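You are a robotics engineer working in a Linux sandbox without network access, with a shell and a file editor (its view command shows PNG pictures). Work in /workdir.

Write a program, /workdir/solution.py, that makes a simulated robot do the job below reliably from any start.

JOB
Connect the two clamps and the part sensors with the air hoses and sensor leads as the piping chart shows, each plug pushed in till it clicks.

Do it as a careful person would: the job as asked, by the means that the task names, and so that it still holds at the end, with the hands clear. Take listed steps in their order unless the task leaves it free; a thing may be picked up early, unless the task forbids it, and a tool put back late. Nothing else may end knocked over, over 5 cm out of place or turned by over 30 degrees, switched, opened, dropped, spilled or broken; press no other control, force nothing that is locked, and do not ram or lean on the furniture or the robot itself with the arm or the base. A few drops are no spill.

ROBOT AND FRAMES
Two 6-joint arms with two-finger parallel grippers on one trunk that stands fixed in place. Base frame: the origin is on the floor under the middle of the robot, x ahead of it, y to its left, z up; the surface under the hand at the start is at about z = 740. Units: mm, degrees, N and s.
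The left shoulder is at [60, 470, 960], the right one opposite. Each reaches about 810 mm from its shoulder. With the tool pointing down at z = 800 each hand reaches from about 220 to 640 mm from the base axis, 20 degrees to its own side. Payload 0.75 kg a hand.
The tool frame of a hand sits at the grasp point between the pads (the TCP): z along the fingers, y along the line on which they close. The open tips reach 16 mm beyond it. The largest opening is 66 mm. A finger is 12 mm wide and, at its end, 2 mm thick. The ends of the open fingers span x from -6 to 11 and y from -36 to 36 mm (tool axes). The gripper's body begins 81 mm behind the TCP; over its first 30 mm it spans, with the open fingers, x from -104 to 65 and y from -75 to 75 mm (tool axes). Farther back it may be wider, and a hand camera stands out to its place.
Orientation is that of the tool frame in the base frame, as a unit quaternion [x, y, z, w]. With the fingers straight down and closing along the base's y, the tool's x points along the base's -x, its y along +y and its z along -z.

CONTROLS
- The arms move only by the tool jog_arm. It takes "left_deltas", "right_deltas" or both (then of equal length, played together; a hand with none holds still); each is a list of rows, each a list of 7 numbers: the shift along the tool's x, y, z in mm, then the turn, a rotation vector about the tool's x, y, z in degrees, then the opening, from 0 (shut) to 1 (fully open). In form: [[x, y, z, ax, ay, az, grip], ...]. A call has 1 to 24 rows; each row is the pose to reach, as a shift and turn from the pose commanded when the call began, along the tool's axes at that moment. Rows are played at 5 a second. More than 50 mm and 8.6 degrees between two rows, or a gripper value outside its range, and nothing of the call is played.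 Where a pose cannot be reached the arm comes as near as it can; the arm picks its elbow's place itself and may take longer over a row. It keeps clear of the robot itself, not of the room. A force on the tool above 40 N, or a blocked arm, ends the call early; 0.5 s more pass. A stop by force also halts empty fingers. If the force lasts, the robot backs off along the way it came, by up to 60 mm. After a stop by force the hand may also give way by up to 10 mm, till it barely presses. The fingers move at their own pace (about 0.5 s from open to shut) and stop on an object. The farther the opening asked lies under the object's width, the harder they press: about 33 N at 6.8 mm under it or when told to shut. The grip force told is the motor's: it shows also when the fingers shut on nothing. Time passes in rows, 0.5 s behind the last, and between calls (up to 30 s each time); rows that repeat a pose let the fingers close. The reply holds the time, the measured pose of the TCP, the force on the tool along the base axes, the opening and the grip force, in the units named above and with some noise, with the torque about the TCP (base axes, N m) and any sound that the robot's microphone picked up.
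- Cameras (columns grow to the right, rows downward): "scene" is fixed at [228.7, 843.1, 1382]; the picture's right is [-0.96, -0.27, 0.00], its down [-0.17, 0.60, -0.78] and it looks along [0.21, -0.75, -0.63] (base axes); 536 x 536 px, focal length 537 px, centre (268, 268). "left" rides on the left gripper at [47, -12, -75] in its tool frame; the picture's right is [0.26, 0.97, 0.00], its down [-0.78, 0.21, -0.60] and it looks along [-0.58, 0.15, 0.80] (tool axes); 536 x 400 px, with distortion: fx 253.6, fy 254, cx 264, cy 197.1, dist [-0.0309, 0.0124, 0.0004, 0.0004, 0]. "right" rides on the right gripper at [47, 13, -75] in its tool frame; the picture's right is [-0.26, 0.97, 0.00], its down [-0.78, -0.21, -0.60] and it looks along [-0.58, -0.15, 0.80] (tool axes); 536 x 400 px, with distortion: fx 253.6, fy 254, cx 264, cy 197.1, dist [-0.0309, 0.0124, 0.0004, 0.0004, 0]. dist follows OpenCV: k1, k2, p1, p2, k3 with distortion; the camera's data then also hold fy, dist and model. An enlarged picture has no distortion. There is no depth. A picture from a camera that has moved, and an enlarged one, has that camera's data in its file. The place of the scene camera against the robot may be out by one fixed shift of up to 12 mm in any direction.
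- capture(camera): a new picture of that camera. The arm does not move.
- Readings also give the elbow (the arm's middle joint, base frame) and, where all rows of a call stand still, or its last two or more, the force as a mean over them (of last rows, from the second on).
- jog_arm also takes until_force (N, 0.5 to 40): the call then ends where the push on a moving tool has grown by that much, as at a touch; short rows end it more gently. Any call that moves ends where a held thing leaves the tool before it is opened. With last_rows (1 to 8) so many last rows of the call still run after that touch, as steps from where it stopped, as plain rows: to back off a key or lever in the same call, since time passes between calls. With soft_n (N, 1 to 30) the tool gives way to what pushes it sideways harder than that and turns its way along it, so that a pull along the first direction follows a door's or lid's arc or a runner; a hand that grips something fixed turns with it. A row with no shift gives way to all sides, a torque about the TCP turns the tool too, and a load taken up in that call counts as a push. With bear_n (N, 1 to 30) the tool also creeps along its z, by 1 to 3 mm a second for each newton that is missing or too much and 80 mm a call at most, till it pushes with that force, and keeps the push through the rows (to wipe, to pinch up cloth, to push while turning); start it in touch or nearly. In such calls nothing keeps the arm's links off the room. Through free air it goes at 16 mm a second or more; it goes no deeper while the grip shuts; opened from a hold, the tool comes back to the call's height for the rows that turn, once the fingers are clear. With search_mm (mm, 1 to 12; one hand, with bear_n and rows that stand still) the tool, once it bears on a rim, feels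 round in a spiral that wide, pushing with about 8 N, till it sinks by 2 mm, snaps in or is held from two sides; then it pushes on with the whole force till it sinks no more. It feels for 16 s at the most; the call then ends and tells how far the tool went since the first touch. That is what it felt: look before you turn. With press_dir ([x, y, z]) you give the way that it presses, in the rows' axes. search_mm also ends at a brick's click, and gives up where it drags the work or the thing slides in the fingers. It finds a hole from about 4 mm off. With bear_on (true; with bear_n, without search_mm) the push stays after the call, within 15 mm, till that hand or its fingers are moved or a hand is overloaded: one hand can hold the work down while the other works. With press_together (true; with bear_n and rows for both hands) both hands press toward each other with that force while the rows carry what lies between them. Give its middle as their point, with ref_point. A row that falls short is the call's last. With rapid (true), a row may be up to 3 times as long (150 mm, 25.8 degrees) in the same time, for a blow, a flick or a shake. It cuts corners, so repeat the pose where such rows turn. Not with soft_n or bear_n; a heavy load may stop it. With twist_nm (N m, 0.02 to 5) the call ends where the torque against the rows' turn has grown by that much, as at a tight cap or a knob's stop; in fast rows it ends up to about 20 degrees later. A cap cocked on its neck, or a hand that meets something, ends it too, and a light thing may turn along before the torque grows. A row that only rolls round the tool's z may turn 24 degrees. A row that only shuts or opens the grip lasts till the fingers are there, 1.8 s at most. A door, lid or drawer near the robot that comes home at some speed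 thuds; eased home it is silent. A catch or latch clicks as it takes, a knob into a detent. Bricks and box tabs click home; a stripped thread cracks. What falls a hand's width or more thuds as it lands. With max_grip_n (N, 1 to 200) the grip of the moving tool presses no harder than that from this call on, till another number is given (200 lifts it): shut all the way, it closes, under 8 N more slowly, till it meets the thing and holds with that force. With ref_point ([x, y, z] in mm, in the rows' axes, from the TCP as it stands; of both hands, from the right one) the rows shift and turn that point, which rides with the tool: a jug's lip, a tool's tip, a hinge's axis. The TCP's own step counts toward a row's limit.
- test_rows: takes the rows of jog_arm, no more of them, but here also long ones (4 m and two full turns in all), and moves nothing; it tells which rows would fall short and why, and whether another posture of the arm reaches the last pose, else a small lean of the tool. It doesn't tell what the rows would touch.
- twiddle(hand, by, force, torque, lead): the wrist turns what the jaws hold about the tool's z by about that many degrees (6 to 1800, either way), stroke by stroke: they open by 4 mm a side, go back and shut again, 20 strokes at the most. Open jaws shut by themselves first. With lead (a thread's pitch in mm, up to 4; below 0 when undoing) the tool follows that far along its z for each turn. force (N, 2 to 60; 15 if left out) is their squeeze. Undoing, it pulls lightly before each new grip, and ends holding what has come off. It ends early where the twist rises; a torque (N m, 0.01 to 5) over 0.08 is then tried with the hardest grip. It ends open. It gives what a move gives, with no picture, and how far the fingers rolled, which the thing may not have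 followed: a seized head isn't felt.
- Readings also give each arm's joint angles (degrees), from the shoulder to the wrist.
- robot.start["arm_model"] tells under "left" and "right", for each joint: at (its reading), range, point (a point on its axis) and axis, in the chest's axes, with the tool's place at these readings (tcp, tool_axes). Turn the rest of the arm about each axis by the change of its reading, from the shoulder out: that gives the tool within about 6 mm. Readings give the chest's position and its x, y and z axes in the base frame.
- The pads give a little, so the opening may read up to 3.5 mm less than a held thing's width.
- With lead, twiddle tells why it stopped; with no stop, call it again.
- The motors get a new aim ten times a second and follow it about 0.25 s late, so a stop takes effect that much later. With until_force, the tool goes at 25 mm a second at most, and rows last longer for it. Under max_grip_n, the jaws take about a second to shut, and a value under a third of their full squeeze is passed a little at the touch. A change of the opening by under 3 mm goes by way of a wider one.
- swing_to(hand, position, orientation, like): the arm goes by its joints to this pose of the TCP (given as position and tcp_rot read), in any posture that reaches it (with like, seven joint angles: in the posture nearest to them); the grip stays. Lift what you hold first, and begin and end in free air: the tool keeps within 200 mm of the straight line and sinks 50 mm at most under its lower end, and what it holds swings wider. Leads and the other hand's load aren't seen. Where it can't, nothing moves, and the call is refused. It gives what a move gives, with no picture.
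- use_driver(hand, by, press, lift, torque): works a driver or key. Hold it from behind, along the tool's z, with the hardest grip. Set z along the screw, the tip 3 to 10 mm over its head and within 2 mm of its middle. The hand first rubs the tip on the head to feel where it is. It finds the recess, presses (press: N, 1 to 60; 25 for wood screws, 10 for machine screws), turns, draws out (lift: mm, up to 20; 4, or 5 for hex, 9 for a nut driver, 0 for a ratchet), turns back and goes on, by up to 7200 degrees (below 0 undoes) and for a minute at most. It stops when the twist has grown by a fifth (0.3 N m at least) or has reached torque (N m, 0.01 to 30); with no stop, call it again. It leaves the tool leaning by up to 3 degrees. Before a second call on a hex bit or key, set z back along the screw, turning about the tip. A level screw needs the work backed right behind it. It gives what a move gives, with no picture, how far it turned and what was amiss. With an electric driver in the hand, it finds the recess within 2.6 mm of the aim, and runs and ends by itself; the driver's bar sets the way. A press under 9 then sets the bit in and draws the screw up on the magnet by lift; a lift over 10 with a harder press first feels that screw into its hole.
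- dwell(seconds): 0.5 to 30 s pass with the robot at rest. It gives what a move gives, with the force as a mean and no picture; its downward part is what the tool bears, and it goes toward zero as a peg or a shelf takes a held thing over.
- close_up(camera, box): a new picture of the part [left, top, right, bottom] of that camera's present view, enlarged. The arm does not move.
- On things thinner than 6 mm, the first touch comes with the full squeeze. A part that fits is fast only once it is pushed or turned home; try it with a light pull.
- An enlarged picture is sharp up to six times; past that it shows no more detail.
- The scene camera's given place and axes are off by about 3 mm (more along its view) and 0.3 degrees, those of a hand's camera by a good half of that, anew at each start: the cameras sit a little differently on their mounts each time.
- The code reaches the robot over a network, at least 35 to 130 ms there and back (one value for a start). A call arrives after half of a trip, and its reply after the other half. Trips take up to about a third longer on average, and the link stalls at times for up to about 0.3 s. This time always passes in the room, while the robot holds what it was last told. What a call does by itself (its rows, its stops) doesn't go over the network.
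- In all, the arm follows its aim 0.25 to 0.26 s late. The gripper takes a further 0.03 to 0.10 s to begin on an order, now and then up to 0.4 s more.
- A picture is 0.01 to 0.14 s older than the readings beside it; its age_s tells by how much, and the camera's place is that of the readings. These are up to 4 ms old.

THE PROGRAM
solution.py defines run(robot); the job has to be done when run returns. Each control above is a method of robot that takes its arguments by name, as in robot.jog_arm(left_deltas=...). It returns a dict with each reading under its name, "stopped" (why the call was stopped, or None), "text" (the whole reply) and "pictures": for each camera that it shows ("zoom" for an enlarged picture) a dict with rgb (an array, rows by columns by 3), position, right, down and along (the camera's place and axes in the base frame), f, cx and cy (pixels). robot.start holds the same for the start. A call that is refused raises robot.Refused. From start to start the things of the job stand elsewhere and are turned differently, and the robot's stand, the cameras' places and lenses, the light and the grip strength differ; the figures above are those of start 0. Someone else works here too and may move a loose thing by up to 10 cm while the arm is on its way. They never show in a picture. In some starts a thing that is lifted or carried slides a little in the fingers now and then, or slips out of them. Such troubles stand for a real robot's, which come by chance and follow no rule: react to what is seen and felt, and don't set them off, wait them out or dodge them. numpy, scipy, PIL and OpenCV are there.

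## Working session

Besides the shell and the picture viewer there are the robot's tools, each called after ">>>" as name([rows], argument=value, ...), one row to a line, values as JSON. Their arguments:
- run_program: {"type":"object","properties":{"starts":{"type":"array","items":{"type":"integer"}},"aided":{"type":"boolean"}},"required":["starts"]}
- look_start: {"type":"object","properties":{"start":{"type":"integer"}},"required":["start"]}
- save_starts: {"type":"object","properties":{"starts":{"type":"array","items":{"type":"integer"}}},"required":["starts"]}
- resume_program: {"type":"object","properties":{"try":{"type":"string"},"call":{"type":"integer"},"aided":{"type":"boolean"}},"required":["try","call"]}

Start 0 reads:
time: 0.0
left_position: [337.5, 105.1, 1021.3]
left_tcp_rot: [0.003, 1.0, 0.008, -0.007]
left_wrist_force: [-0.4, -0.1, 0.5]
left_moment: [0.01, 0.0, -0.01]
left_opening: 65.9
left_gripper_force: 0.1
left_joint angles: [52.7, 20.9, 0.0, 68.7, 0.1, 91.6, 52.4]
left_elbow: [159.1, 341.0, 1219.0]
right_position: [326.3, -136.2, 1053.1]
right_tcp_rot: [-0.002, 1.0, -0.009, -0.006]
right_wrist_force: [-0.2, -0.1, 0.8]
right_moment: [-0.01, -0.01, 0.0]
right_opening: 65.9
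right_gripper_force: 0.1
right_joint angles: [51.5, 14.3, 0.0, 72.4, 0.0, 94.5, 51.2]
right_elbow: [142.0, -367.0, 1235.9]
chest position: [0.0, 0.0, 960.2]
chest axes: [[1.0, -0.0002, 0.0], [0.0002, 1.0, 0.0], [0.0, 0.0, 1.0]]
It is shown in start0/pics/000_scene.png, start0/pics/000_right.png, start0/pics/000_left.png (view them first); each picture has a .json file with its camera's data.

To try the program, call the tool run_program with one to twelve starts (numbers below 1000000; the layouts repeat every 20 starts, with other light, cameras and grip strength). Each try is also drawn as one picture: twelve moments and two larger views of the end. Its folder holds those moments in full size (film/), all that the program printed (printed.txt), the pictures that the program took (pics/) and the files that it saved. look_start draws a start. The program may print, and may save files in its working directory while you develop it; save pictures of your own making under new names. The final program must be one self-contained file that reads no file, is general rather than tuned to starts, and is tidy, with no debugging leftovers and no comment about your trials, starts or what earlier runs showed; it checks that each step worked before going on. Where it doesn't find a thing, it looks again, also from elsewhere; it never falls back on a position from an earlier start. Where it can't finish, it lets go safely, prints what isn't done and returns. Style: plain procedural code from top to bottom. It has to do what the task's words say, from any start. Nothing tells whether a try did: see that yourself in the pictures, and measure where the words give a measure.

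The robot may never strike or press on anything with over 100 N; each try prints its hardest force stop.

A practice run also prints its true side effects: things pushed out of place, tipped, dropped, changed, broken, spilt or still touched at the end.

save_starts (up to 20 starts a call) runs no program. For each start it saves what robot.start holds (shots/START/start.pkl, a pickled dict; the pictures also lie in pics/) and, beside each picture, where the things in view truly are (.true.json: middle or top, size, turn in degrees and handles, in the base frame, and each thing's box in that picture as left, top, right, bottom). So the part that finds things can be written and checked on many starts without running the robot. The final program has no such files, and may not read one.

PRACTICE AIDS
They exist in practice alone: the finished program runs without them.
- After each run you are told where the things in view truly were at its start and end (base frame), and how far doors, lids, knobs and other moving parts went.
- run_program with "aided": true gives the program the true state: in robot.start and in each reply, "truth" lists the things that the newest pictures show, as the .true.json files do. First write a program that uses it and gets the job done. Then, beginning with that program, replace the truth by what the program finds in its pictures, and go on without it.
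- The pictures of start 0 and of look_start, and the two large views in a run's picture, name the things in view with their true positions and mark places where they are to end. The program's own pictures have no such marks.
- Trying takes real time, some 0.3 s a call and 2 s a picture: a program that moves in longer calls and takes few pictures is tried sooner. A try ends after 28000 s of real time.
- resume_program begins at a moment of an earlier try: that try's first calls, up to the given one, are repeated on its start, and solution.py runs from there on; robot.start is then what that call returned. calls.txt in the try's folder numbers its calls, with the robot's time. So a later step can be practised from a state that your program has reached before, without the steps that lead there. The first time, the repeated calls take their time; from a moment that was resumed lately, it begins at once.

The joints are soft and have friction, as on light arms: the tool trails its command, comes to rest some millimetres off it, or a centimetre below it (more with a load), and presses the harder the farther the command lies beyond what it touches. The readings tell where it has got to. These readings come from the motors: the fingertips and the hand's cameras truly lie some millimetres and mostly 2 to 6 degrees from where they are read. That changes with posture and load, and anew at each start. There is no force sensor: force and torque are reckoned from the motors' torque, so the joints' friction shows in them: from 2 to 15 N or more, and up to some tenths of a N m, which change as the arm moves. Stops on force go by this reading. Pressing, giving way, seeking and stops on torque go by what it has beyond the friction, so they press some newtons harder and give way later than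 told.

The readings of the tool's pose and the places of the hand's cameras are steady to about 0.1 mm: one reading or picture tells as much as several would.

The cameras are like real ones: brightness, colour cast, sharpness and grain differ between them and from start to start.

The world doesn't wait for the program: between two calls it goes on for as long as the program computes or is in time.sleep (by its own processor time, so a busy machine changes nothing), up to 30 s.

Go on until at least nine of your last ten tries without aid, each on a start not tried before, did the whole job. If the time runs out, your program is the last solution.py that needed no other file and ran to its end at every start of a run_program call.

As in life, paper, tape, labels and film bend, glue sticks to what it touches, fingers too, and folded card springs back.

```bash
cd /workdir; ls -laR . | head -50; cat start0/pics/*.json; nproc; free -g; python3 -c "import cv2, numpy, scipy; print(cv2.__version__, numpy.__version__, scipy.__version__)"
```

```text
.:
total 16
drwxr-xr-x  4 agent agent 4096 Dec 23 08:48 .
drwxr-xr-x 22 root  root  4096 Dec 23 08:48 ..
drwxr-xr-x  2 agent agent 4096 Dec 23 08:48 pics
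drwxr-xr-x  3 agent agent 4096 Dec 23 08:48 start0

./pics:
total 8
drwxr-xr-x 2 agent agent 4096 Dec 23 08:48 .
drwxr-xr-x 4 agent agent 4096 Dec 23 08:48 ..

./start0:
total 12
drwxr-xr-x 3 agent agent 4096 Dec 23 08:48 .
drwxr-xr-x 4 agent agent 4096 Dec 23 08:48 ..
drwxr-xr-x 2 agent agent 4096 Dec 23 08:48 pics

./start0/pics:
total 1160
drwxr-xr-x 2 agent agent   4096 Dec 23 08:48 .
drwxr-xr-x 3 agent agent   4096 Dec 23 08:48 ..
-rw-r--r-- 1 agent agent    272 Jan  1  1970 000_left.json
-rw-r--r-- 1 agent agent 368911 Jan  1  1970 000_left.png
-rw-r--r-- 1 agent agent    274 Jan  1  1970 000_right.json
-rw-r--r-- 1 agent agent 314350 Jan  1  1970 000_right.png
-rw-r--r-- 1 agent agent    195 Jan  1  1970 000_scene.json
-rw-r--r-- 1 agent agent 477612 Jan  1  1970 000_scene.png
{"position": [291.7, 91.7, 1097.3], "right": [-0.2496, 0.9681, 0.0199], "down": [0.7864, 0.1906, 0.5876], "along": [0.5651, 0.1623, -0.809], "f": 253.6, "cx": 264.0, "cy": 197.1, "fy": 254.0, "dist": [-0.0309, 0.0124, 0.0004, 0.0004, 0], "model": "radial", "age_s": 0.068}{"position": [280.1, -121.5, 1128.3], "right": [0.254, 0.967, -0.0203], "down": [0.7847, -0.1937, 0.5889], "along": [0.5654, -0.1655, -0.808], "f": 253.6, "cx": 264.0, "cy": 197.1, "fy": 254.0, "dist": [-0.0309, 0.0124, 0.0004, 0.0004, 0], "model": "radial", "age_s": 0.085}{"position": [228.7, 843.1, 1382.0], "right": [-0.9634, -0.2681, 0.0], "down": [-0.168, 0.6035, -0.7794], "along": [0.209, -0.7509, -0.6265], "f": 536.8, "cx": 268.0, "cy": 268.0, "age_s": 0.093}2
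               total        used        free      shared  buff/cache   available
Mem:               3           0           3           0           0           3
Swap:              0           0           0
4.12.0 2.3.5 1.16.1
```

View /workdir/start0/pics/000_scene.png

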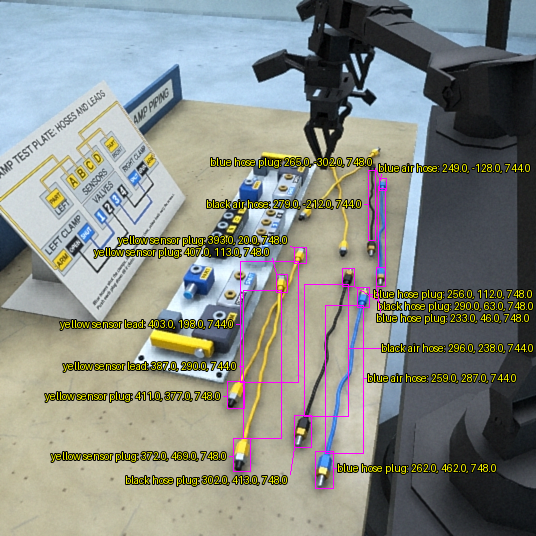

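View /workdir/start0/pics/000_left.png

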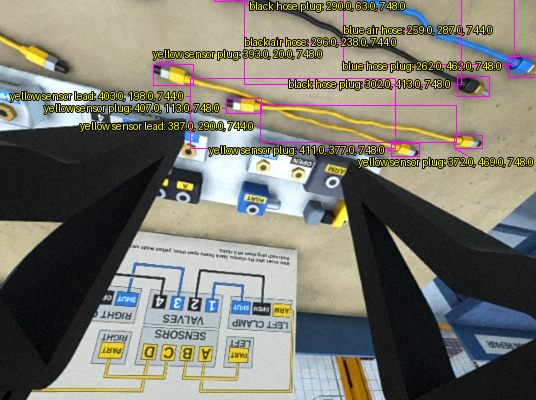

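View /workdir/start0/pics/000_right.png

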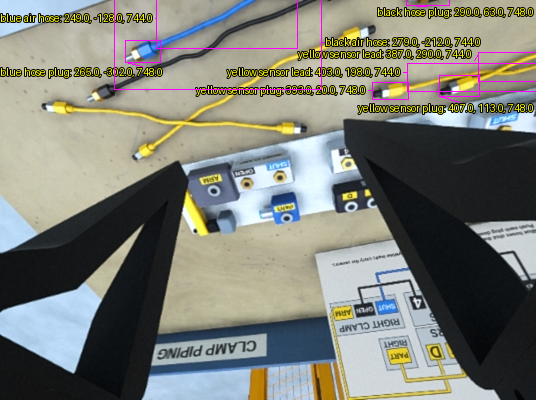

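>>> save_starts(starts=[0,1,2,3,4,5,6,7,8,9,10,11,12,13,14,15,16,17,18,19])

```text
shots/0: start.pkl, pics/000_scene.true.json, pics/000_right.true.json, pics/000_left.true.json
shots/1: start.pkl, pics/000_scene.true.json, pics/000_right.true.json, pics/000_left.true.json
shots/2: start.pkl, pics/000_scene.true.json, pics/000_right.true.json, pics/000_left.true.json
shots/3: start.pkl, pics/000_scene.true.json, pics/000_right.true.json, pics/000_left.true.json
shots/4: start.pkl, pics/000_scene.true.json, pics/000_right.true.json, pics/000_left.true.json
shots/5: start.pkl, pics/000_scene.true.json, pics/000_right.true.json, pics/000_left.true.json
shots/6: start.pkl, pics/000_scene.true.json, pics/000_right.true.json, pics/000_left.true.json
shots/7: start.pkl, pics/000_scene.true.json, pics/000_right.true.json, pics/000_left.true.json
shots/8: start.pkl, pics/000_scene.true.json, pics/000_right.true.json, pics/000_left.true.json
shots/9: start.pkl, pics/000_scene.true.json, pics/000_right.true.json, pics/000_left.true.json
shots/10: start.pkl, pics/000_scene.true.json, pics/000_right.true.json, pics/000_left.true.json
shots/11: start.pkl, pics/000_scene.true.json, pics/000_right.true.json, pics/000_left.true.json
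shots/12: start.pkl, pics/000_scene.true.json, pics/000_right.true.json, pics/000_left.true.json
shots/13: start.pkl, pics/000_scene.true.json, pics/000_right.true.json, pics/000_left.true.json
shots/14: start.pkl, pics/000_scene.true.json, pics/000_right.true.json, pics/000_left.true.json
shots/15: start.pkl, pics/000_scene.true.json, pics/000_right.true.json, pics/000_left.true.json
shots/16: start.pkl, pics/000_scene.true.json, pics/000_right.true.json, pics/000_left.true.json
shots/17: start.pkl, pics/000_scene.true.json, pics/000_right.true.json, pics/000_left.true.json
shots/18: start.pkl, pics/000_scene.true.json, pics/000_right.true.json, pics/000_left.true.json
shots/19: start.pkl, pics/000_scene.true.json, pics/000_right.true.json, pics/000_left.true.json
```

```bash
cd /workdir; ls shots/0/pics; cat shots/0/pics/000_scene.true.json; echo; cat shots/0/pics/000_right.true.json; echo; python3 -c "
import pickle
s=pickle.load(open('shots/0/start.pkl','rb'))
for k,v in s.items():
    if k=='pictures':
        for c,p in v.items(): print(c,{a:(b.shape if hasattr(b,'shape') else b) for a,b in p.items()})
    else: print(k,repr(v))
"; pip list 2>/dev/null; which gcc g++ cc
```

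```text
000_left.json
000_left.png
000_left.true.json
000_right.json
000_right.png
000_right.true.json
000_scene.json
000_scene.png
000_scene.true.json
{"time_s": 0.0, "things": [{"name": "blue air hose", "centre": [259.0, 287.0, 744.0], "corners": [[256.0, 135.0, 747.0], [262.0, 439.0, 747.0], [262.0, 439.0, 747.0], [256.0, 135.0, 747.0]], "top_z": 748.0, "box": [325, 305, 363, 453]}, {"name": "blue hose plug", "centre": [262.0, 462.0, 748.0], "size": [16.0, 18.0, 50.0], "yaw": -80.0, "tilt": 90, "foot_top_z": [740.0, 756.0], "box": [315, 451, 333, 488]}, {"name": "blue hose plug", "centre": [256.0, 112.0, 748.0], "size": [16.0, 18.0, 50.0], "yaw": -119.0, "tilt": 90, "foot_top_z": [740.0, 756.0], "box": [357, 287, 369, 307]}, {"name": "black air hose", "centre": [296.0, 238.0, 744.0], "corners": [[291.0, 86.0, 747.0], [301.0, 390.0, 747.0], [301.0, 390.0, 747.0], [291.0, 86.0, 747.0]], "top_z": 748.0, "box": [304, 284, 348, 416]}, {"name": "black hose plug", "centre": [302.0, 413.0, 748.0], "size": [16.0, 18.0, 50.0], "yaw": -129.0, "tilt": 90, "foot_top_z": [740.0, 756.0], "box": [294, 415, 311, 447]}, {"name": "black hose plug", "centre": [290.0, 63.0, 748.0], "size": [16.0, 18.0, 50.0], "yaw": -74.0, "tilt": 90, "foot_top_z": [740.0, 756.0], "box": [342, 268, 354, 286]}, {"name": "yellow sensor lead", "centre": [387.0, 290.0, 744.0], "corners": [[404.0, 133.0, 749.0], [374.0, 448.0, 747.0], [374.0, 448.0, 747.0], [404.0, 133.0, 749.0]], "top_z": 750.0, "box": [243, 290, 281, 438]}, {"name": "yellow sensor plug", "centre": [372.0, 469.0, 748.0], "size": [15.0, 18.0, 46.0], "yaw": -180.0, "tilt": 90, "foot_top_z": [740.0, 755.0], "box": [233, 438, 250, 471]}, {"name": "yellow sensor plug", "centre": [407.0, 113.0, 748.0], "size": [15.0, 18.0, 46.0], "yaw": -17.0, "tilt":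 88, "foot_top_z": [739.0, 757.0], "box": [276, 274, 287, 292]}, {"name": "yellow sensor lead", "centre": [403.0, 198.0, 744.0], "corners": [[410.0, 356.0, 747.0], [410.0, 356.0, 747.0], [394.0, 41.0, 747.0], [394.0, 41.0, 747.0]], "top_z": 748.0, "box": [240, 261, 298, 382]}, {"name": "yellow sensor plug", "centre": [411.0, 377.0, 748.0], "size": [15.0, 18.0, 46.0], "yaw": -109.0, "tilt": 90, "foot_top_z": [740.0, 755.0], "box": [227, 381, 244, 408]}, {"name": "yellow sensor plug", "centre": [393.0, 20.0, 748.0], "size": [15.0, 18.0, 46.0], "yaw": -88.0, "tilt": 90, "foot_top_z": [740.0, 755.0], "box": [294, 247, 306, 263]}, {"name": "blue air hose", "centre": [249.0, -128.0, 744.0], "corners": [[263.0, -279.0, 747.0], [235.0, 23.0, 747.0], [235.0, 23.0, 747.0], [263.0, -279.0, 747.0]], "top_z": 748.0, "box": [378, 188, 385, 267]}, {"name": "blue hose plug", "centre": [233.0, 46.0, 748.0], "size": [16.0, 18.0, 50.0], "yaw": -75.0, "tilt": 90, "foot_top_z": [740.0, 756.0], "box": [376, 267, 385, 286]}, {"name": "blue hose plug", "centre": [265.0, -302.0, 748.0], "size": [16.0, 18.0, 50.0], "yaw": -110.0, "tilt": 90, "foot_top_z": [740.0, 756.0], "box": [379, 178, 386, 190]}, {"name": "black air hose", "centre": [279.0, -212.0, 744.0], "corners": [[296.0, -363.0, 747.0], [262.0, -61.0, 747.0], [262.0, -61.0, 747.0], [296.0, -363.0, 747.0]], "top_z": 748.0, "box": [368, 170, 375, 240]}]}
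{"time_s": 0.0, "things": [{"name": "blue air hose", "centre": [259.0, 287.0, 744.0], "corners": [[256.0, 135.0, 747.0], [262.0, 439.0, 747.0], [262.0, 439.0, 747.0], [256.0, 135.0, 747.0]], "top_z": 748.0}, {"name": "blue hose plug", "centre": [262.0, 462.0, 748.0], "size": [16.0, 18.0, 50.0], "yaw": -80.0, "tilt": 90, "foot_top_z": [740.0, 756.0]}, {"name": "blue hose plug", "centre": [256.0, 112.0, 748.0], "size": [16.0, 18.0, 50.0], "yaw": -119.0, "tilt": 90, "foot_top_z": [740.0, 756.0]}, {"name": "black air hose", "centre": [296.0, 238.0, 744.0], "corners": [[291.0, 86.0, 747.0], [301.0, 390.0, 747.0], [301.0, 390.0, 747.0], [291.0, 86.0, 747.0]], "top_z": 748.0}, {"name": "black hose plug", "centre": [302.0, 413.0, 748.0], "size": [16.0, 18.0, 50.0], "yaw": -129.0, "tilt": 90, "foot_top_z": [740.0, 756.0]}, {"name": "black hose plug", "centre": [290.0, 63.0, 748.0], "size": [16.0, 18.0, 50.0], "yaw": -74.0, "tilt": 90, "foot_top_z": [740.0, 756.0], "box": [406, -7, 449, 5]}, {"name": "yellow sensor lead", "centre": [387.0, 290.0, 744.0], "corners": [[404.0, 133.0, 749.0], [374.0, 448.0, 747.0], [374.0, 448.0, 747.0], [404.0, 133.0, 749.0]], "top_z": 750.0, "box": [478, 52, 541, 81]}, {"name": "yellow sensor plug", "centre": [372.0, 469.0, 748.0], "size": [15.0, 18.0, 46.0], "yaw": -180.0, "tilt": 90, "foot_top_z": [740.0, 755.0]}, {"name": "yellow sensor plug", "centre": [407.0, 113.0, 748.0], "size": [15.0, 18.0, 46.0], "yaw": -17.0, "tilt": 88, "foot_top_z": [739.0, 757.0], "box": [439, 75, 479, 96]}, {"name": "yellow sensor lead", "centre": [403.0, 198.0, 744.0], "corners": [[410.0, 356.0, 747.0], [410.0, 356.0, 747.0], [394.0, 41.0, 747.0], [394.0, 41.0, 747.0]], "top_z": 748.0, "box": [407, 63, 541, 91]}, {"name": "yellow sensor plug", "centre": [411.0, 377.0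, 748.0], "size": [15.0, 18.0, 46.0], "yaw": -109.0, "tilt": 90, "foot_top_z": [740.0, 755.0]}, {"name": "yellow sensor plug", "centre": [393.0, 20.0, 748.0], "size": [15.0, 18.0, 46.0], "yaw": -88.0, "tilt": 90, "foot_top_z": [740.0, 755.0], "box": [372, 82, 408, 99]}, {"name": "blue air hose", "centre": [249.0, -128.0, 744.0], "corners": [[263.0, -279.0, 747.0], [235.0, 23.0, 747.0], [235.0, 23.0, 747.0], [263.0, -279.0, 747.0]], "top_z": 748.0, "box": [156, -8, 297, 48]}, {"name": "blue hose plug", "centre": [233.0, 46.0, 748.0], "size": [16.0, 18.0, 50.0], "yaw": -75.0, "tilt": 90, "foot_top_z": [740.0, 756.0]}, {"name": "blue hose plug", "centre": [265.0, -302.0, 748.0], "size": [16.0, 18.0, 50.0], "yaw": -110.0, "tilt": 90, "foot_top_z": [740.0, 756.0], "box": [125, 40, 160, 62]}, {"name": "black air hose", "centre": [279.0, -212.0, 744.0], "corners": [[296.0, -363.0, 747.0], [262.0, -61.0, 747.0], [262.0, -61.0, 747.0], [296.0, -363.0, 747.0]], "top_z": 748.0, "box": [114, -7, 321, 89]}]}
stopped None
text 'time: 0.0\nleft_position: [337.5, 105.1, 1021.3]\nleft_tcp_rot: [0.003, 1.0, 0.008, -0.007]\nleft_wrist_force: [-0.4, -0.1, 0.5]\nleft_moment: [0.01, 0.0, -0.01]\nleft_opening: 65.9\nleft_gripper_force: 0.1\nleft_joint angles: [52.7, 20.9, 0.0, 68.7, 0.1, 91.6, 52.4]\nleft_elbow: [159.1, 341.0, 1219.0]\nright_position: [326.3, -136.2, 1053.1]\nright_tcp_rot: [-0.002, 1.0, -0.009, -0.006]\nright_wrist_force: [-0.2, -0.1, 0.8]\nright_moment: [-0.01, -0.01, 0.0]\nright_opening: 65.9\nright_gripper_force: 0.1\nright_joint angles: [51.5, 14.3, 0.0, 72.4, 0.0, 94.5, 51.2]\nright_elbow: [142.0, -367.0, 1235.9]\nchest position: [0.0, 0.0, 960.2]\nchest axes: [[1.0, -0.0002, 0.0], [0.0002, 1.0, 0.0], [0.0, 0.0, 1.0]]'
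time 0.0
left_position [337.5, 105.1, 1021.3]
left_tcp_rot [0.003, 1.0, 0.008, -0.007]
left_wrist_force [-0.4, -0.1, 0.5]
left_moment [0.01, 0.0, -0.01]
left_opening 65.9
left_gripper_force 0.1
left_joint angles [52.7, 20.9, 0.0, 68.7, 0.1, 91.6, 52.4]
left_elbow [159.1, 341.0, 1219.0]
right_position [326.3, -136.2, 1053.1]
right_tcp_rot [-0.002, 1.0, -0.009, -0.006]
right_wrist_force [-0.2, -0.1, 0.8]
right_moment [-0.01, -0.01, 0.0]
right_opening 65.9
right_gripper_force 0.1
right_joint angles [51.5, 14.3, 0.0, 72.4, 0.0, 94.5, 51.2]
right_elbow [142.0, -367.0, 1235.9]
chest position [0.0, 0.0, 960.2]
chest axes [[1.0, -0.0002, 0.0], [0.0002, 1.0, 0.0], [0.0, 0.0, 1.0]]
scene {'position': (3,), 'right': (3,), 'down': (3,), 'along': (3,), 'f': 536.8, 'cx': 268.0, 'cy': 268.0, 'age_s': 0.093, 'rgb': (536, 536, 3)}
right {'position': (3,), 'right': (3,), 'down': (3,), 'along': (3,), 'f': 253.6, 'cx': 264.0, 'cy': 197.1, 'fy': 254.0, 'dist': (5,), 'model': 'radial', 'age_s': 0.085, 'rgb': (400, 536, 3)}
left {'position': (3,), 'right': (3,), 'down': (3,), 'along': (3,), 'f': 253.6, 'cx': 264.0, 'cy': 197.1, 'fy': 254.0, 'dist': (5,), 'model': 'radial', 'age_s': 0.068, 'rgb': (400, 536, 3)}
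arm_model {'left': {'at': [52.7, 20.88, 0.0, 68.74, 0.12, 91.63, 52.37], 'range': [[-175.0, 175.0], [-104.0, 70.0], [0.0, 0.0], [2.0, 178.0], [-175.0, 175.0], [-105.0, 126.0], [-175.0, 175.0]], 'point': [[60.0, 470.0, -48.0], [60.0, 470.0, 0.0], [60.0, 470.0, 0.0], [158.5, 340.7, 259.1], [279.7, 181.6, 260.4], [340.3, 102.1, 261.0], [338.8, 103.8, 156.3]], 'axis': [[0.0, 0.0, -1.0], [0.7954, 0.606, 0.0], [0.0, 0.0, 0.0], [0.7954, 0.606, 0.0], [-0.606, 0.7954, -0.0065], [0.7954, 0.606, -0.002], [0.0149, -0.0162, 0.9998]], 'slides': [False, False, False, False, False, False, False], 'tcp': [337.4, 105.3, 61.3], 'tool_axes': [[-0.9999, 0.0048, 0.0141], [0.0051, 0.9999, 0.0161], [-0.0141, 0.0162, -0.9998]]}, 'right': {'at': [51.46, 14.35, 0.0, 72.42, -0.02, 94.53, 51.21], 'range': [[-175.0, 175.0], [-104.0, 70.0], [0.0, 0.0], [2.0, 178.0], [-175.0, 175.0], [-105.0, 126.0], [-175.0, 175.0]], 'point': [[60.0, -470.0, -48.1], [60.0, -470.0, 0.0], [60.0, -470.0, 0.0], [142.3, -366.7, 275.9], [266.7, -210.6, 287.2], [328.9, -132.5, 292.8], [327.5, -134.3, 188.1]], 'axis': [[0.0, 0.0, 1.0], [-0.7821, 0.6231, 0.0], [0.0, 0.0, 0.0], [-0.7821, 0.6231, 0.0], [0.6221, 0.7809, 0.0564], [-0.7821, 0.6231, -0.0003], [-0.0138, -0.0178, -0.9997]], 'slides': [False, False, False, False, False, False, False], 'tcp': [326.2, -136.0, 93.1], 'tool_axes': [[-0.9999, -0.0034, 0.0131], [-0.0036, 0.9998, -0.0178], [-0.013, -0.0178, -0.9998]]}}which: no gcc in (/usr/local/sbin:/usr/local/bin:/usr/sbin:/usr/bin:/sbin:/bin)
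which: no g++ in (/usr/local/sbin:/usr/local/bin:/usr/sbin:/usr/bin:/sbin:/bin)
which: no cc in (/usr/local/sbin:/usr/local/bin:/usr/sbin:/usr/bin:/sbin:/bin)
```

```bash
cd /workdir; mkdir -p tmp; python3 -c "
import pickle,numpy as np,cv2
ims=[]
for i in range(20):
    s=pickle.load(open(f'shots/{i}/start.pkl','rb'))
    ims.append(s['pictures']['scene']['rgb'])
    print(i,s['left_position'],s['right_position'],s['pictures']['scene']['position'],s['pictures']['scene']['along'],s['pictures']['scene']['f'],s['pictures']['left']['f'],s['pictures']['left']['cx'],s['pictures']['left']['cy'],s['pictures']['left']['rgb'].shape,s['chest position'] if 'chest position' in s else None)
for k in range(0,20,6):
    g=ims[k:k+6]
    while len(g)<6: g.append(g[0]*0)
    m=np.vstack([np.hstack(g[:3]),np.hstack(g[3:])])
    cv2.imwrite(f'tmp/scenes{k}.png',m[:,:,::-1])
"
```

```text
0 [337.5, 105.1, 1021.3] [326.3, -136.2, 1053.1] [ 228.7  843.1 1382. ] [ 0.209  -0.7509 -0.6265] 536.8 253.6 264.0 197.1 (400, 536, 3) [0.0, 0.0, 960.2]
1 [351.7, 1.1, 964.7] [315.2, -321.0, 1019.2] [-334.2 -974.7 2247.3] [ 0.3987  0.4605 -0.7931] 736.3 253.6 264.0 197.1 (400, 536, 3) [0.1, -0.0, 960.0]
2 [407.4, 320.1, 1033.5] [349.1, -39.2, 1002.0] [  39.3  926.9 1109.9] [ 0.4391 -0.8319 -0.3394] 715.9 253.6 264.0 197.1 (400, 536, 3) [0.1, -0.1, 960.0]
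3 [349.5, 44.2, 965.1] [344.5, -236.5, 1050.9] [  90.2 -857.2 1396.7] [ 0.3098  0.6843 -0.6601] 604.7 253.6 264.0 197.1 (400, 536, 3) [0.0, -0.2, 959.9]
4 [350.9, 27.6, 964.9] [379.8, -333.5, 1087.5] [-331.8  733.9 2250.4] [ 0.3792 -0.452  -0.8074] 736.3 253.6 264.0 197.1 (400, 536, 3) [0.0, -0.1, 959.9]
5 [259.7, 129.2, 1083.5] [381.6, -168.1, 967.2] [-315.7  420.1 1465.7] [ 0.6249 -0.4334 -0.6493] 501.2 253.6 264.0 197.1 (400, 536, 3) [0.0, -0.1, 960.0]
6 [345.3, 70.3, 966.0] [396.6, -284.1, 993.3] [-169.2  809.4 2283.5] [ 0.2815 -0.4676 -0.8379] 736.3 253.6 264.0 197.1 (400, 536, 3) [-0.0, 0.1, 959.9]
7 [341.9, 88.2, 966.1] [343.4, -237.9, 1066.1] [  81.2  787.7 1091.1] [ 0.4278 -0.856  -0.2902] 659.1 253.6 264.0 197.1 (400, 536, 3) [-0.1, -0.0, 959.9]
8 [415.0, 317.9, 1010.4] [344.1, -73.8, 994.9] [  67.9   42.1 1825.2] [ 0.2675  0.0834 -0.9599] 443.9 253.6 264.0 197.1 (400, 536, 3) [-0.0, -0.0, 960.0]
9 [346.6, 65.3, 965.7] [359.7, -274.8, 1091.1] [   79.4 -1100.2  1705.1] [ 0.218   0.7227 -0.6559] 704.4 253.6 264.0 197.1 (400, 536, 3) [-0.0, -0.1, 960.1]
10 [274.3, 93.8, 1064.6] [324.2, -140.1, 1016.1] [ -488.3 -1049.6  2036.5] [ 0.4927  0.5518 -0.6729] 736.3 253.6 264.0 197.1 (400, 536, 3) [-0.0, 0.1, 959.9]
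11 [340.1, 96.1, 1039.6] [404.7, -252.5, 1034.6] [ 138.3 -850.6 1419.1] [ 0.2971  0.7172 -0.6303] 575.4 253.6 264.0 197.1 (400, 536, 3) [-0.1, -0.1, 959.9]
12 [332.9, 118.0, 1051.1] [374.9, -183.0, 1015.4] [ 276.6 -812.3 1503.8] [ 0.1303  0.6681 -0.7326] 522.0 253.6 264.0 197.1 (400, 536, 3) [0.2, -0.4, 960.0]
13 [275.2, 90.2, 1055.4] [329.5, -127.9, 1024.6] [ 300.8  912.4 1094.7] [ 0.0406 -0.9543 -0.296 ] 599.3 253.6 264.0 197.1 (400, 536, 3) [-0.0, -0.1, 960.1]
14 [271.9, 100.7, 1063.5] [316.8, -158.1, 1080.0] [ 124.7 -737.6 1550.7] [ 0.2342  0.5998 -0.7651] 525.2 253.6 264.0 197.1 (400, 536, 3) [0.2, -0.1, 960.0]
15 [353.2, 223.3, 1057.8] [341.3, -88.2, 1018.0] [ 176.3  690.3 1547.6] [ 0.2404 -0.5722 -0.7841] 497.0 253.6 264.0 197.1 (400, 536, 3) [-0.1, 0.1, 960.0]
16 [347.6, 58.7, 965.7] [403.1, -261.0, 1038.1] [ -73.5  804.4 1779.4] [ 0.3141 -0.6228 -0.7165] 736.3 253.6 264.0 197.1 (400, 536, 3) [0.0, -0.0, 959.9]
17 [287.2, 34.9, 1050.1] [464.1, -363.8, 999.8] [-186.1 1239.3 1930.4] [ 0.2833 -0.7088 -0.6461] 736.3 253.6 264.0 197.1 (400, 536, 3) [0.1, -0.3, 959.9]
18 [345.0, 75.4, 1034.8] [352.1, -225.2, 1073.7] [-209.9 -314.4 1573.8] [ 0.5816  0.3407 -0.7387] 449.7 253.6 264.0 197.1 (400, 536, 3) [0.1, 0.1, 960.0]
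19 [288.7, -3.9, 1034.9] [369.2, -400.5, 1033.7] [  361.9 -1067.7  1890.4] [ 0.0076  0.6268 -0.7791] 650.4 253.6 264.0 197.1 (400, 536, 3) [0.2, 0.1, 959.9]
```

View /workdir/tmp/scenes0.png

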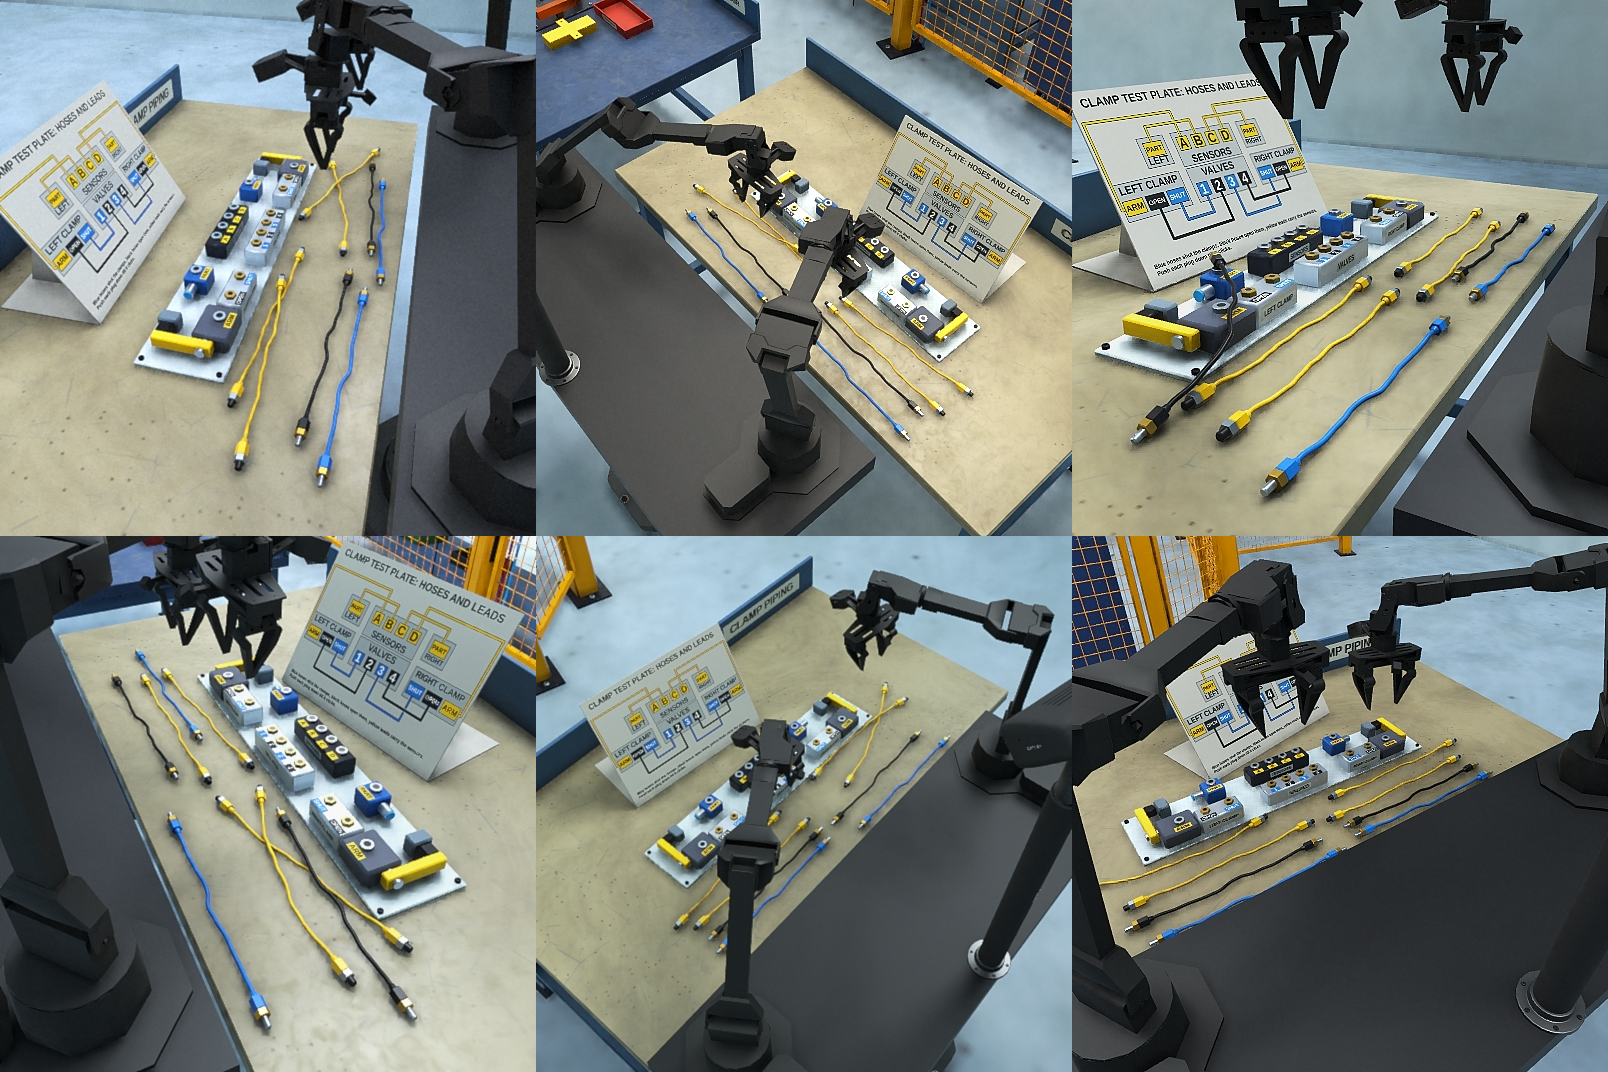

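View /workdir/tmp/scenes6.png

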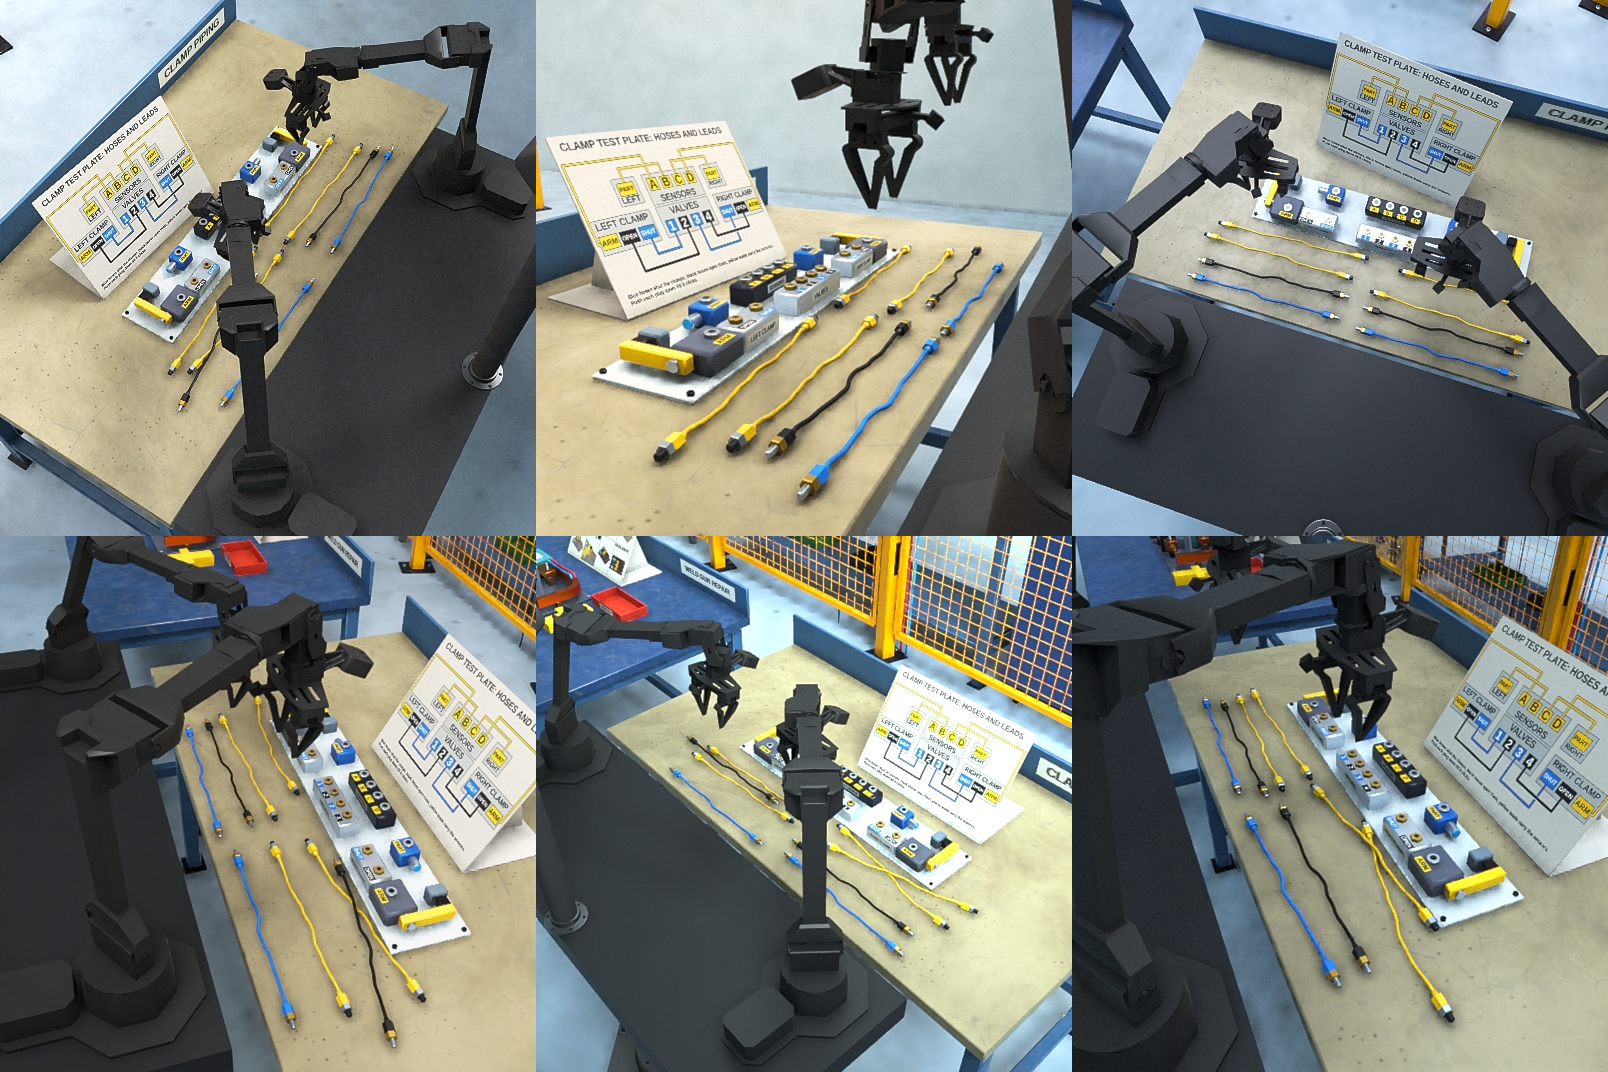

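View /workdir/tmp/scenes12.png

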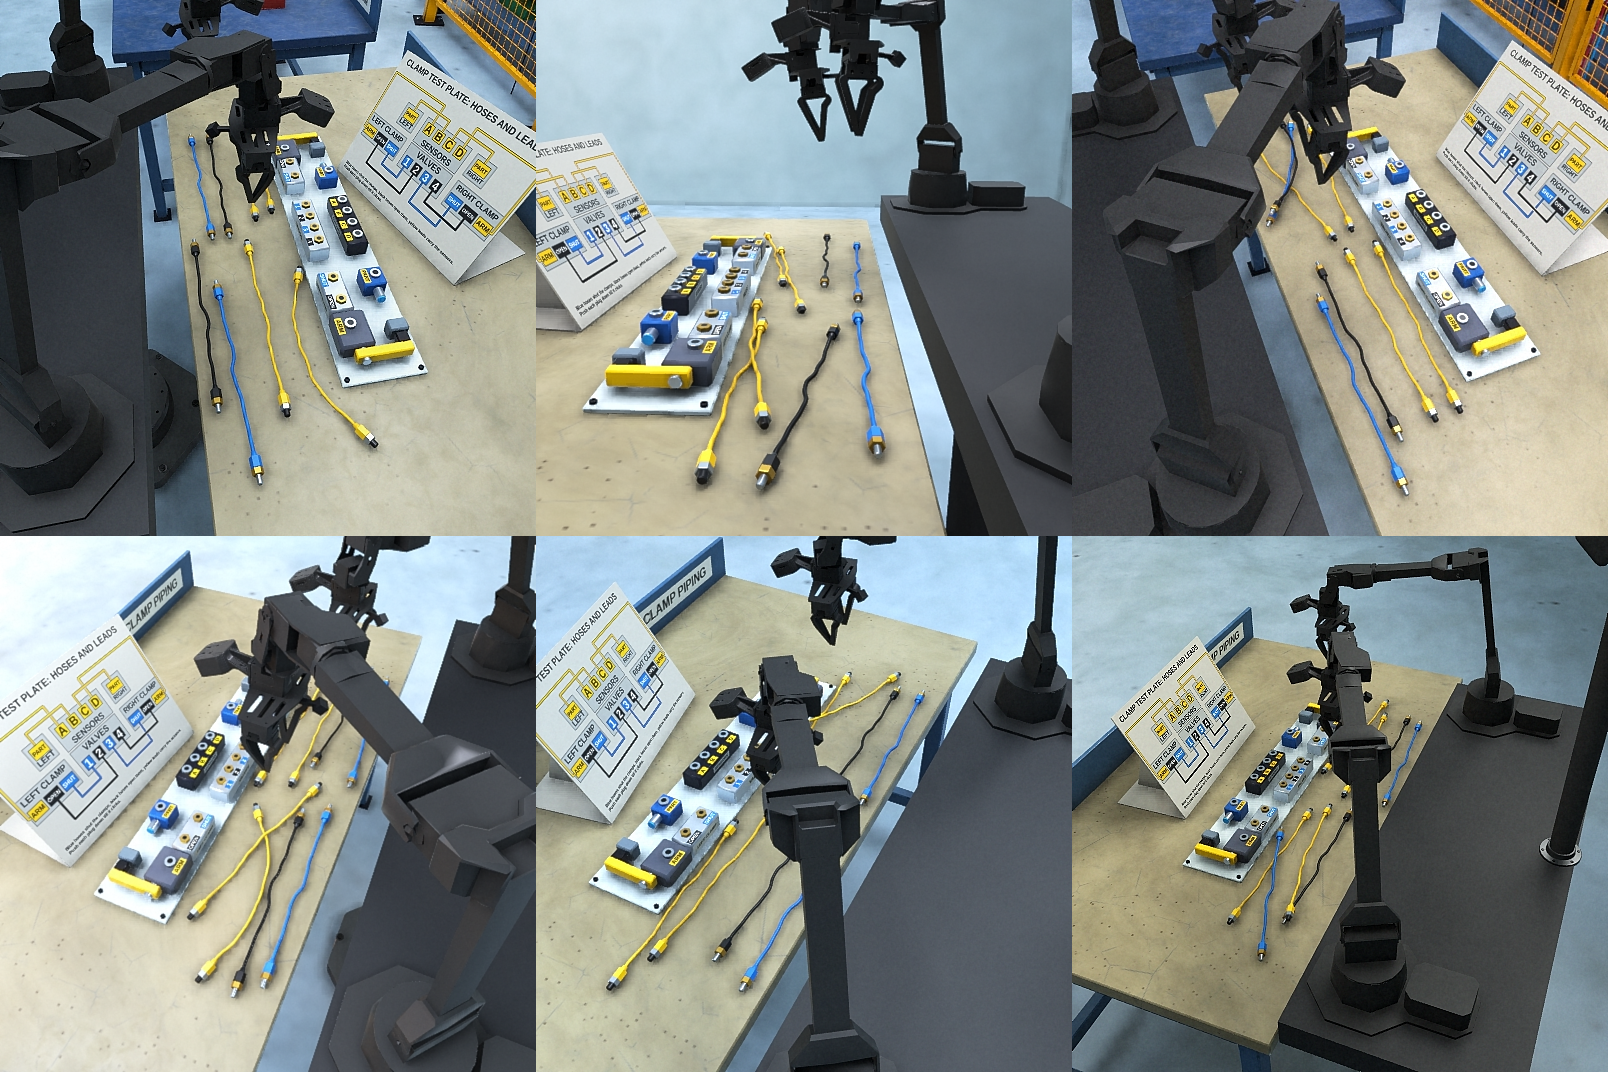

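View /workdir/tmp/scenes18.png

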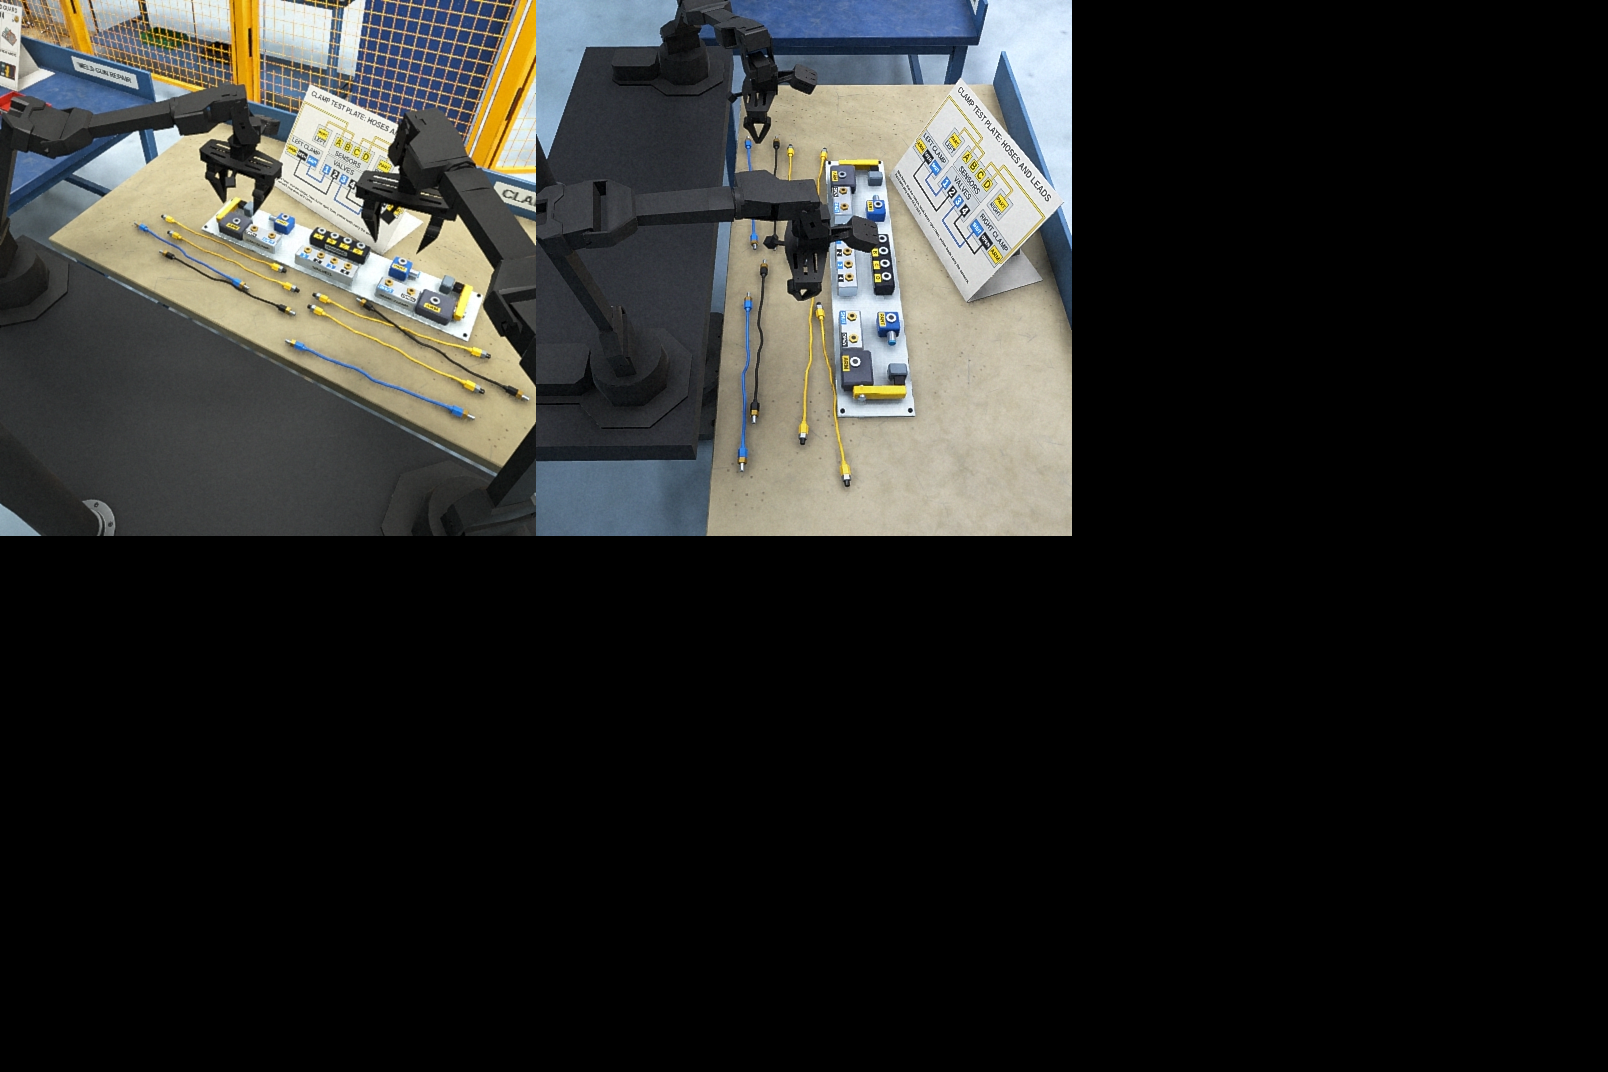

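```bash
cd /workdir; python3 -c "
import json,glob,collections
for i in range(20):
    seen={}
    for c in ['scene','left','right']:
        t=json.load(open(f'shots/{i}/pics/000_{c}.true.json'))
        for th in t['things']:
            seen[(th['name'],tuple(th['centre']))]=th
    print(i,len(seen),collections.Counter(k[0] for k in seen))
    for k,th in seen.items():
        if 'plug' in k[0] and (abs(th['centre'][2]-748)>1.5 or abs(th['tilt']-90)>5): print('    ',th)
        if 'plug' not in k[0] and 'hose' not in k[0] and 'lead' not in k[0]: print('    ',th)
"
```

```text
0 16 Counter({'blue hose plug': 4, 'yellow sensor plug': 4, 'blue air hose': 2, 'black air hose': 2, 'black hose plug': 2, 'yellow sensor lead': 2})
1 16 Counter({'blue hose plug': 4, 'black hose plug': 3, 'yellow sensor plug': 3, 'blue air hose': 2, 'black air hose': 2, 'yellow sensor lead': 2})
2 16 Counter({'blue hose plug': 4, 'yellow sensor plug': 4, 'blue air hose': 2, 'black air hose': 2, 'black hose plug': 2, 'yellow sensor lead': 2})
     {'name': 'black hose plug', 'centre': [467.0, 500.0, 750.0], 'size': [16.0, 18.0, 50.0], 'yaw': -76.0, 'tilt': 78, 'foot_top_z': [737.0, 764.0]}
     {'name': 'black hose plug', 'centre': [610.0, 205.0, 798.0], 'size': [16.0, 18.0, 50.0], 'yaw': -7.0, 'tilt': 90, 'foot_top_z': [790.0, 806.0], 'box': [460, 208, 473, 217]}
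3 16 Counter({'blue hose plug': 4, 'yellow sensor plug': 4, 'blue air hose': 2, 'black air hose': 2, 'black hose plug': 2, 'yellow sensor lead': 2})
4 16 Counter({'blue hose plug': 4, 'yellow sensor plug': 4, 'blue air hose': 2, 'black air hose': 2, 'black hose plug': 2, 'yellow sensor lead': 2})
5 16 Counter({'blue hose plug': 4, 'black hose plug': 3, 'yellow sensor plug': 3, 'blue air hose': 2, 'black air hose': 2, 'yellow sensor lead': 2})
6 16 Counter({'blue hose plug': 4, 'yellow sensor plug': 4, 'blue air hose': 2, 'black air hose': 2, 'black hose plug': 2, 'yellow sensor lead': 2})
7 16 Counter({'blue hose plug': 4, 'yellow sensor plug': 4, 'blue air hose': 2, 'black air hose': 2, 'black hose plug': 2, 'yellow sensor lead': 2})
8 16 Counter({'blue hose plug': 4, 'yellow sensor plug': 4, 'blue air hose': 2, 'black air hose': 2, 'black hose plug': 2, 'yellow sensor lead': 2})
9 16 Counter({'blue hose plug': 4, 'yellow sensor plug': 4, 'blue air hose': 2, 'black air hose': 2, 'black hose plug': 2, 'yellow sensor lead': 2})
10 16 Counter({'blue hose plug': 4, 'yellow sensor plug': 4, 'blue air hose': 2, 'black air hose': 2, 'black hose plug': 2, 'yellow sensor lead': 2})
11 16 Counter({'blue hose plug': 4, 'yellow sensor plug': 4, 'blue air hose': 2, 'black air hose': 2, 'black hose plug': 2, 'yellow sensor lead': 2})
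12 16 Counter({'blue hose plug': 4, 'black hose plug': 3, 'yellow sensor plug': 3, 'blue air hose': 2, 'black air hose': 2, 'yellow sensor lead': 2})
13 16 Counter({'blue hose plug': 4, 'yellow sensor plug': 4, 'blue air hose': 2, 'black air hose': 2, 'black hose plug': 2, 'yellow sensor lead': 2})
14 16 Counter({'blue hose plug': 4, 'yellow sensor plug': 4, 'blue air hose': 2, 'black air hose': 2, 'black hose plug': 2, 'yellow sensor lead': 2})
     {'name': 'black hose plug', 'centre': [301.0, 105.0, 763.0], 'size': [16.0, 18.0, 50.0], 'yaw': 138.0, 'tilt': 98, 'foot_top_z': [748.0, 778.0]}
15 16 Counter({'blue hose plug': 4, 'yellow sensor plug': 4, 'blue air hose': 2, 'black air hose': 2, 'black hose plug': 2, 'yellow sensor lead': 2})
16 16 Counter({'yellow sensor plug': 4, 'blue hose plug': 3, 'black hose plug': 3, 'blue air hose': 2, 'black air hose': 2, 'yellow sensor lead': 2})
17 16 Counter({'blue hose plug': 4, 'yellow sensor plug': 4, 'blue air hose': 2, 'black air hose': 2, 'black hose plug': 2, 'yellow sensor lead': 2})
     {'name': 'yellow sensor plug', 'centre': [290.0, 314.0, 764.0], 'size': [15.0, 18.0, 46.0], 'yaw': 103.0, 'tilt': 93, 'foot_top_z': [755.0, 773.0]}
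18 16 Counter({'blue hose plug': 4, 'yellow sensor plug': 4, 'blue air hose': 2, 'black air hose': 2, 'black hose plug': 2, 'yellow sensor lead': 2})
19 16 Counter({'blue hose plug': 4, 'yellow sensor plug': 4, 'blue air hose': 2, 'black air hose': 2, 'black hose plug': 2, 'yellow sensor lead': 2})
```

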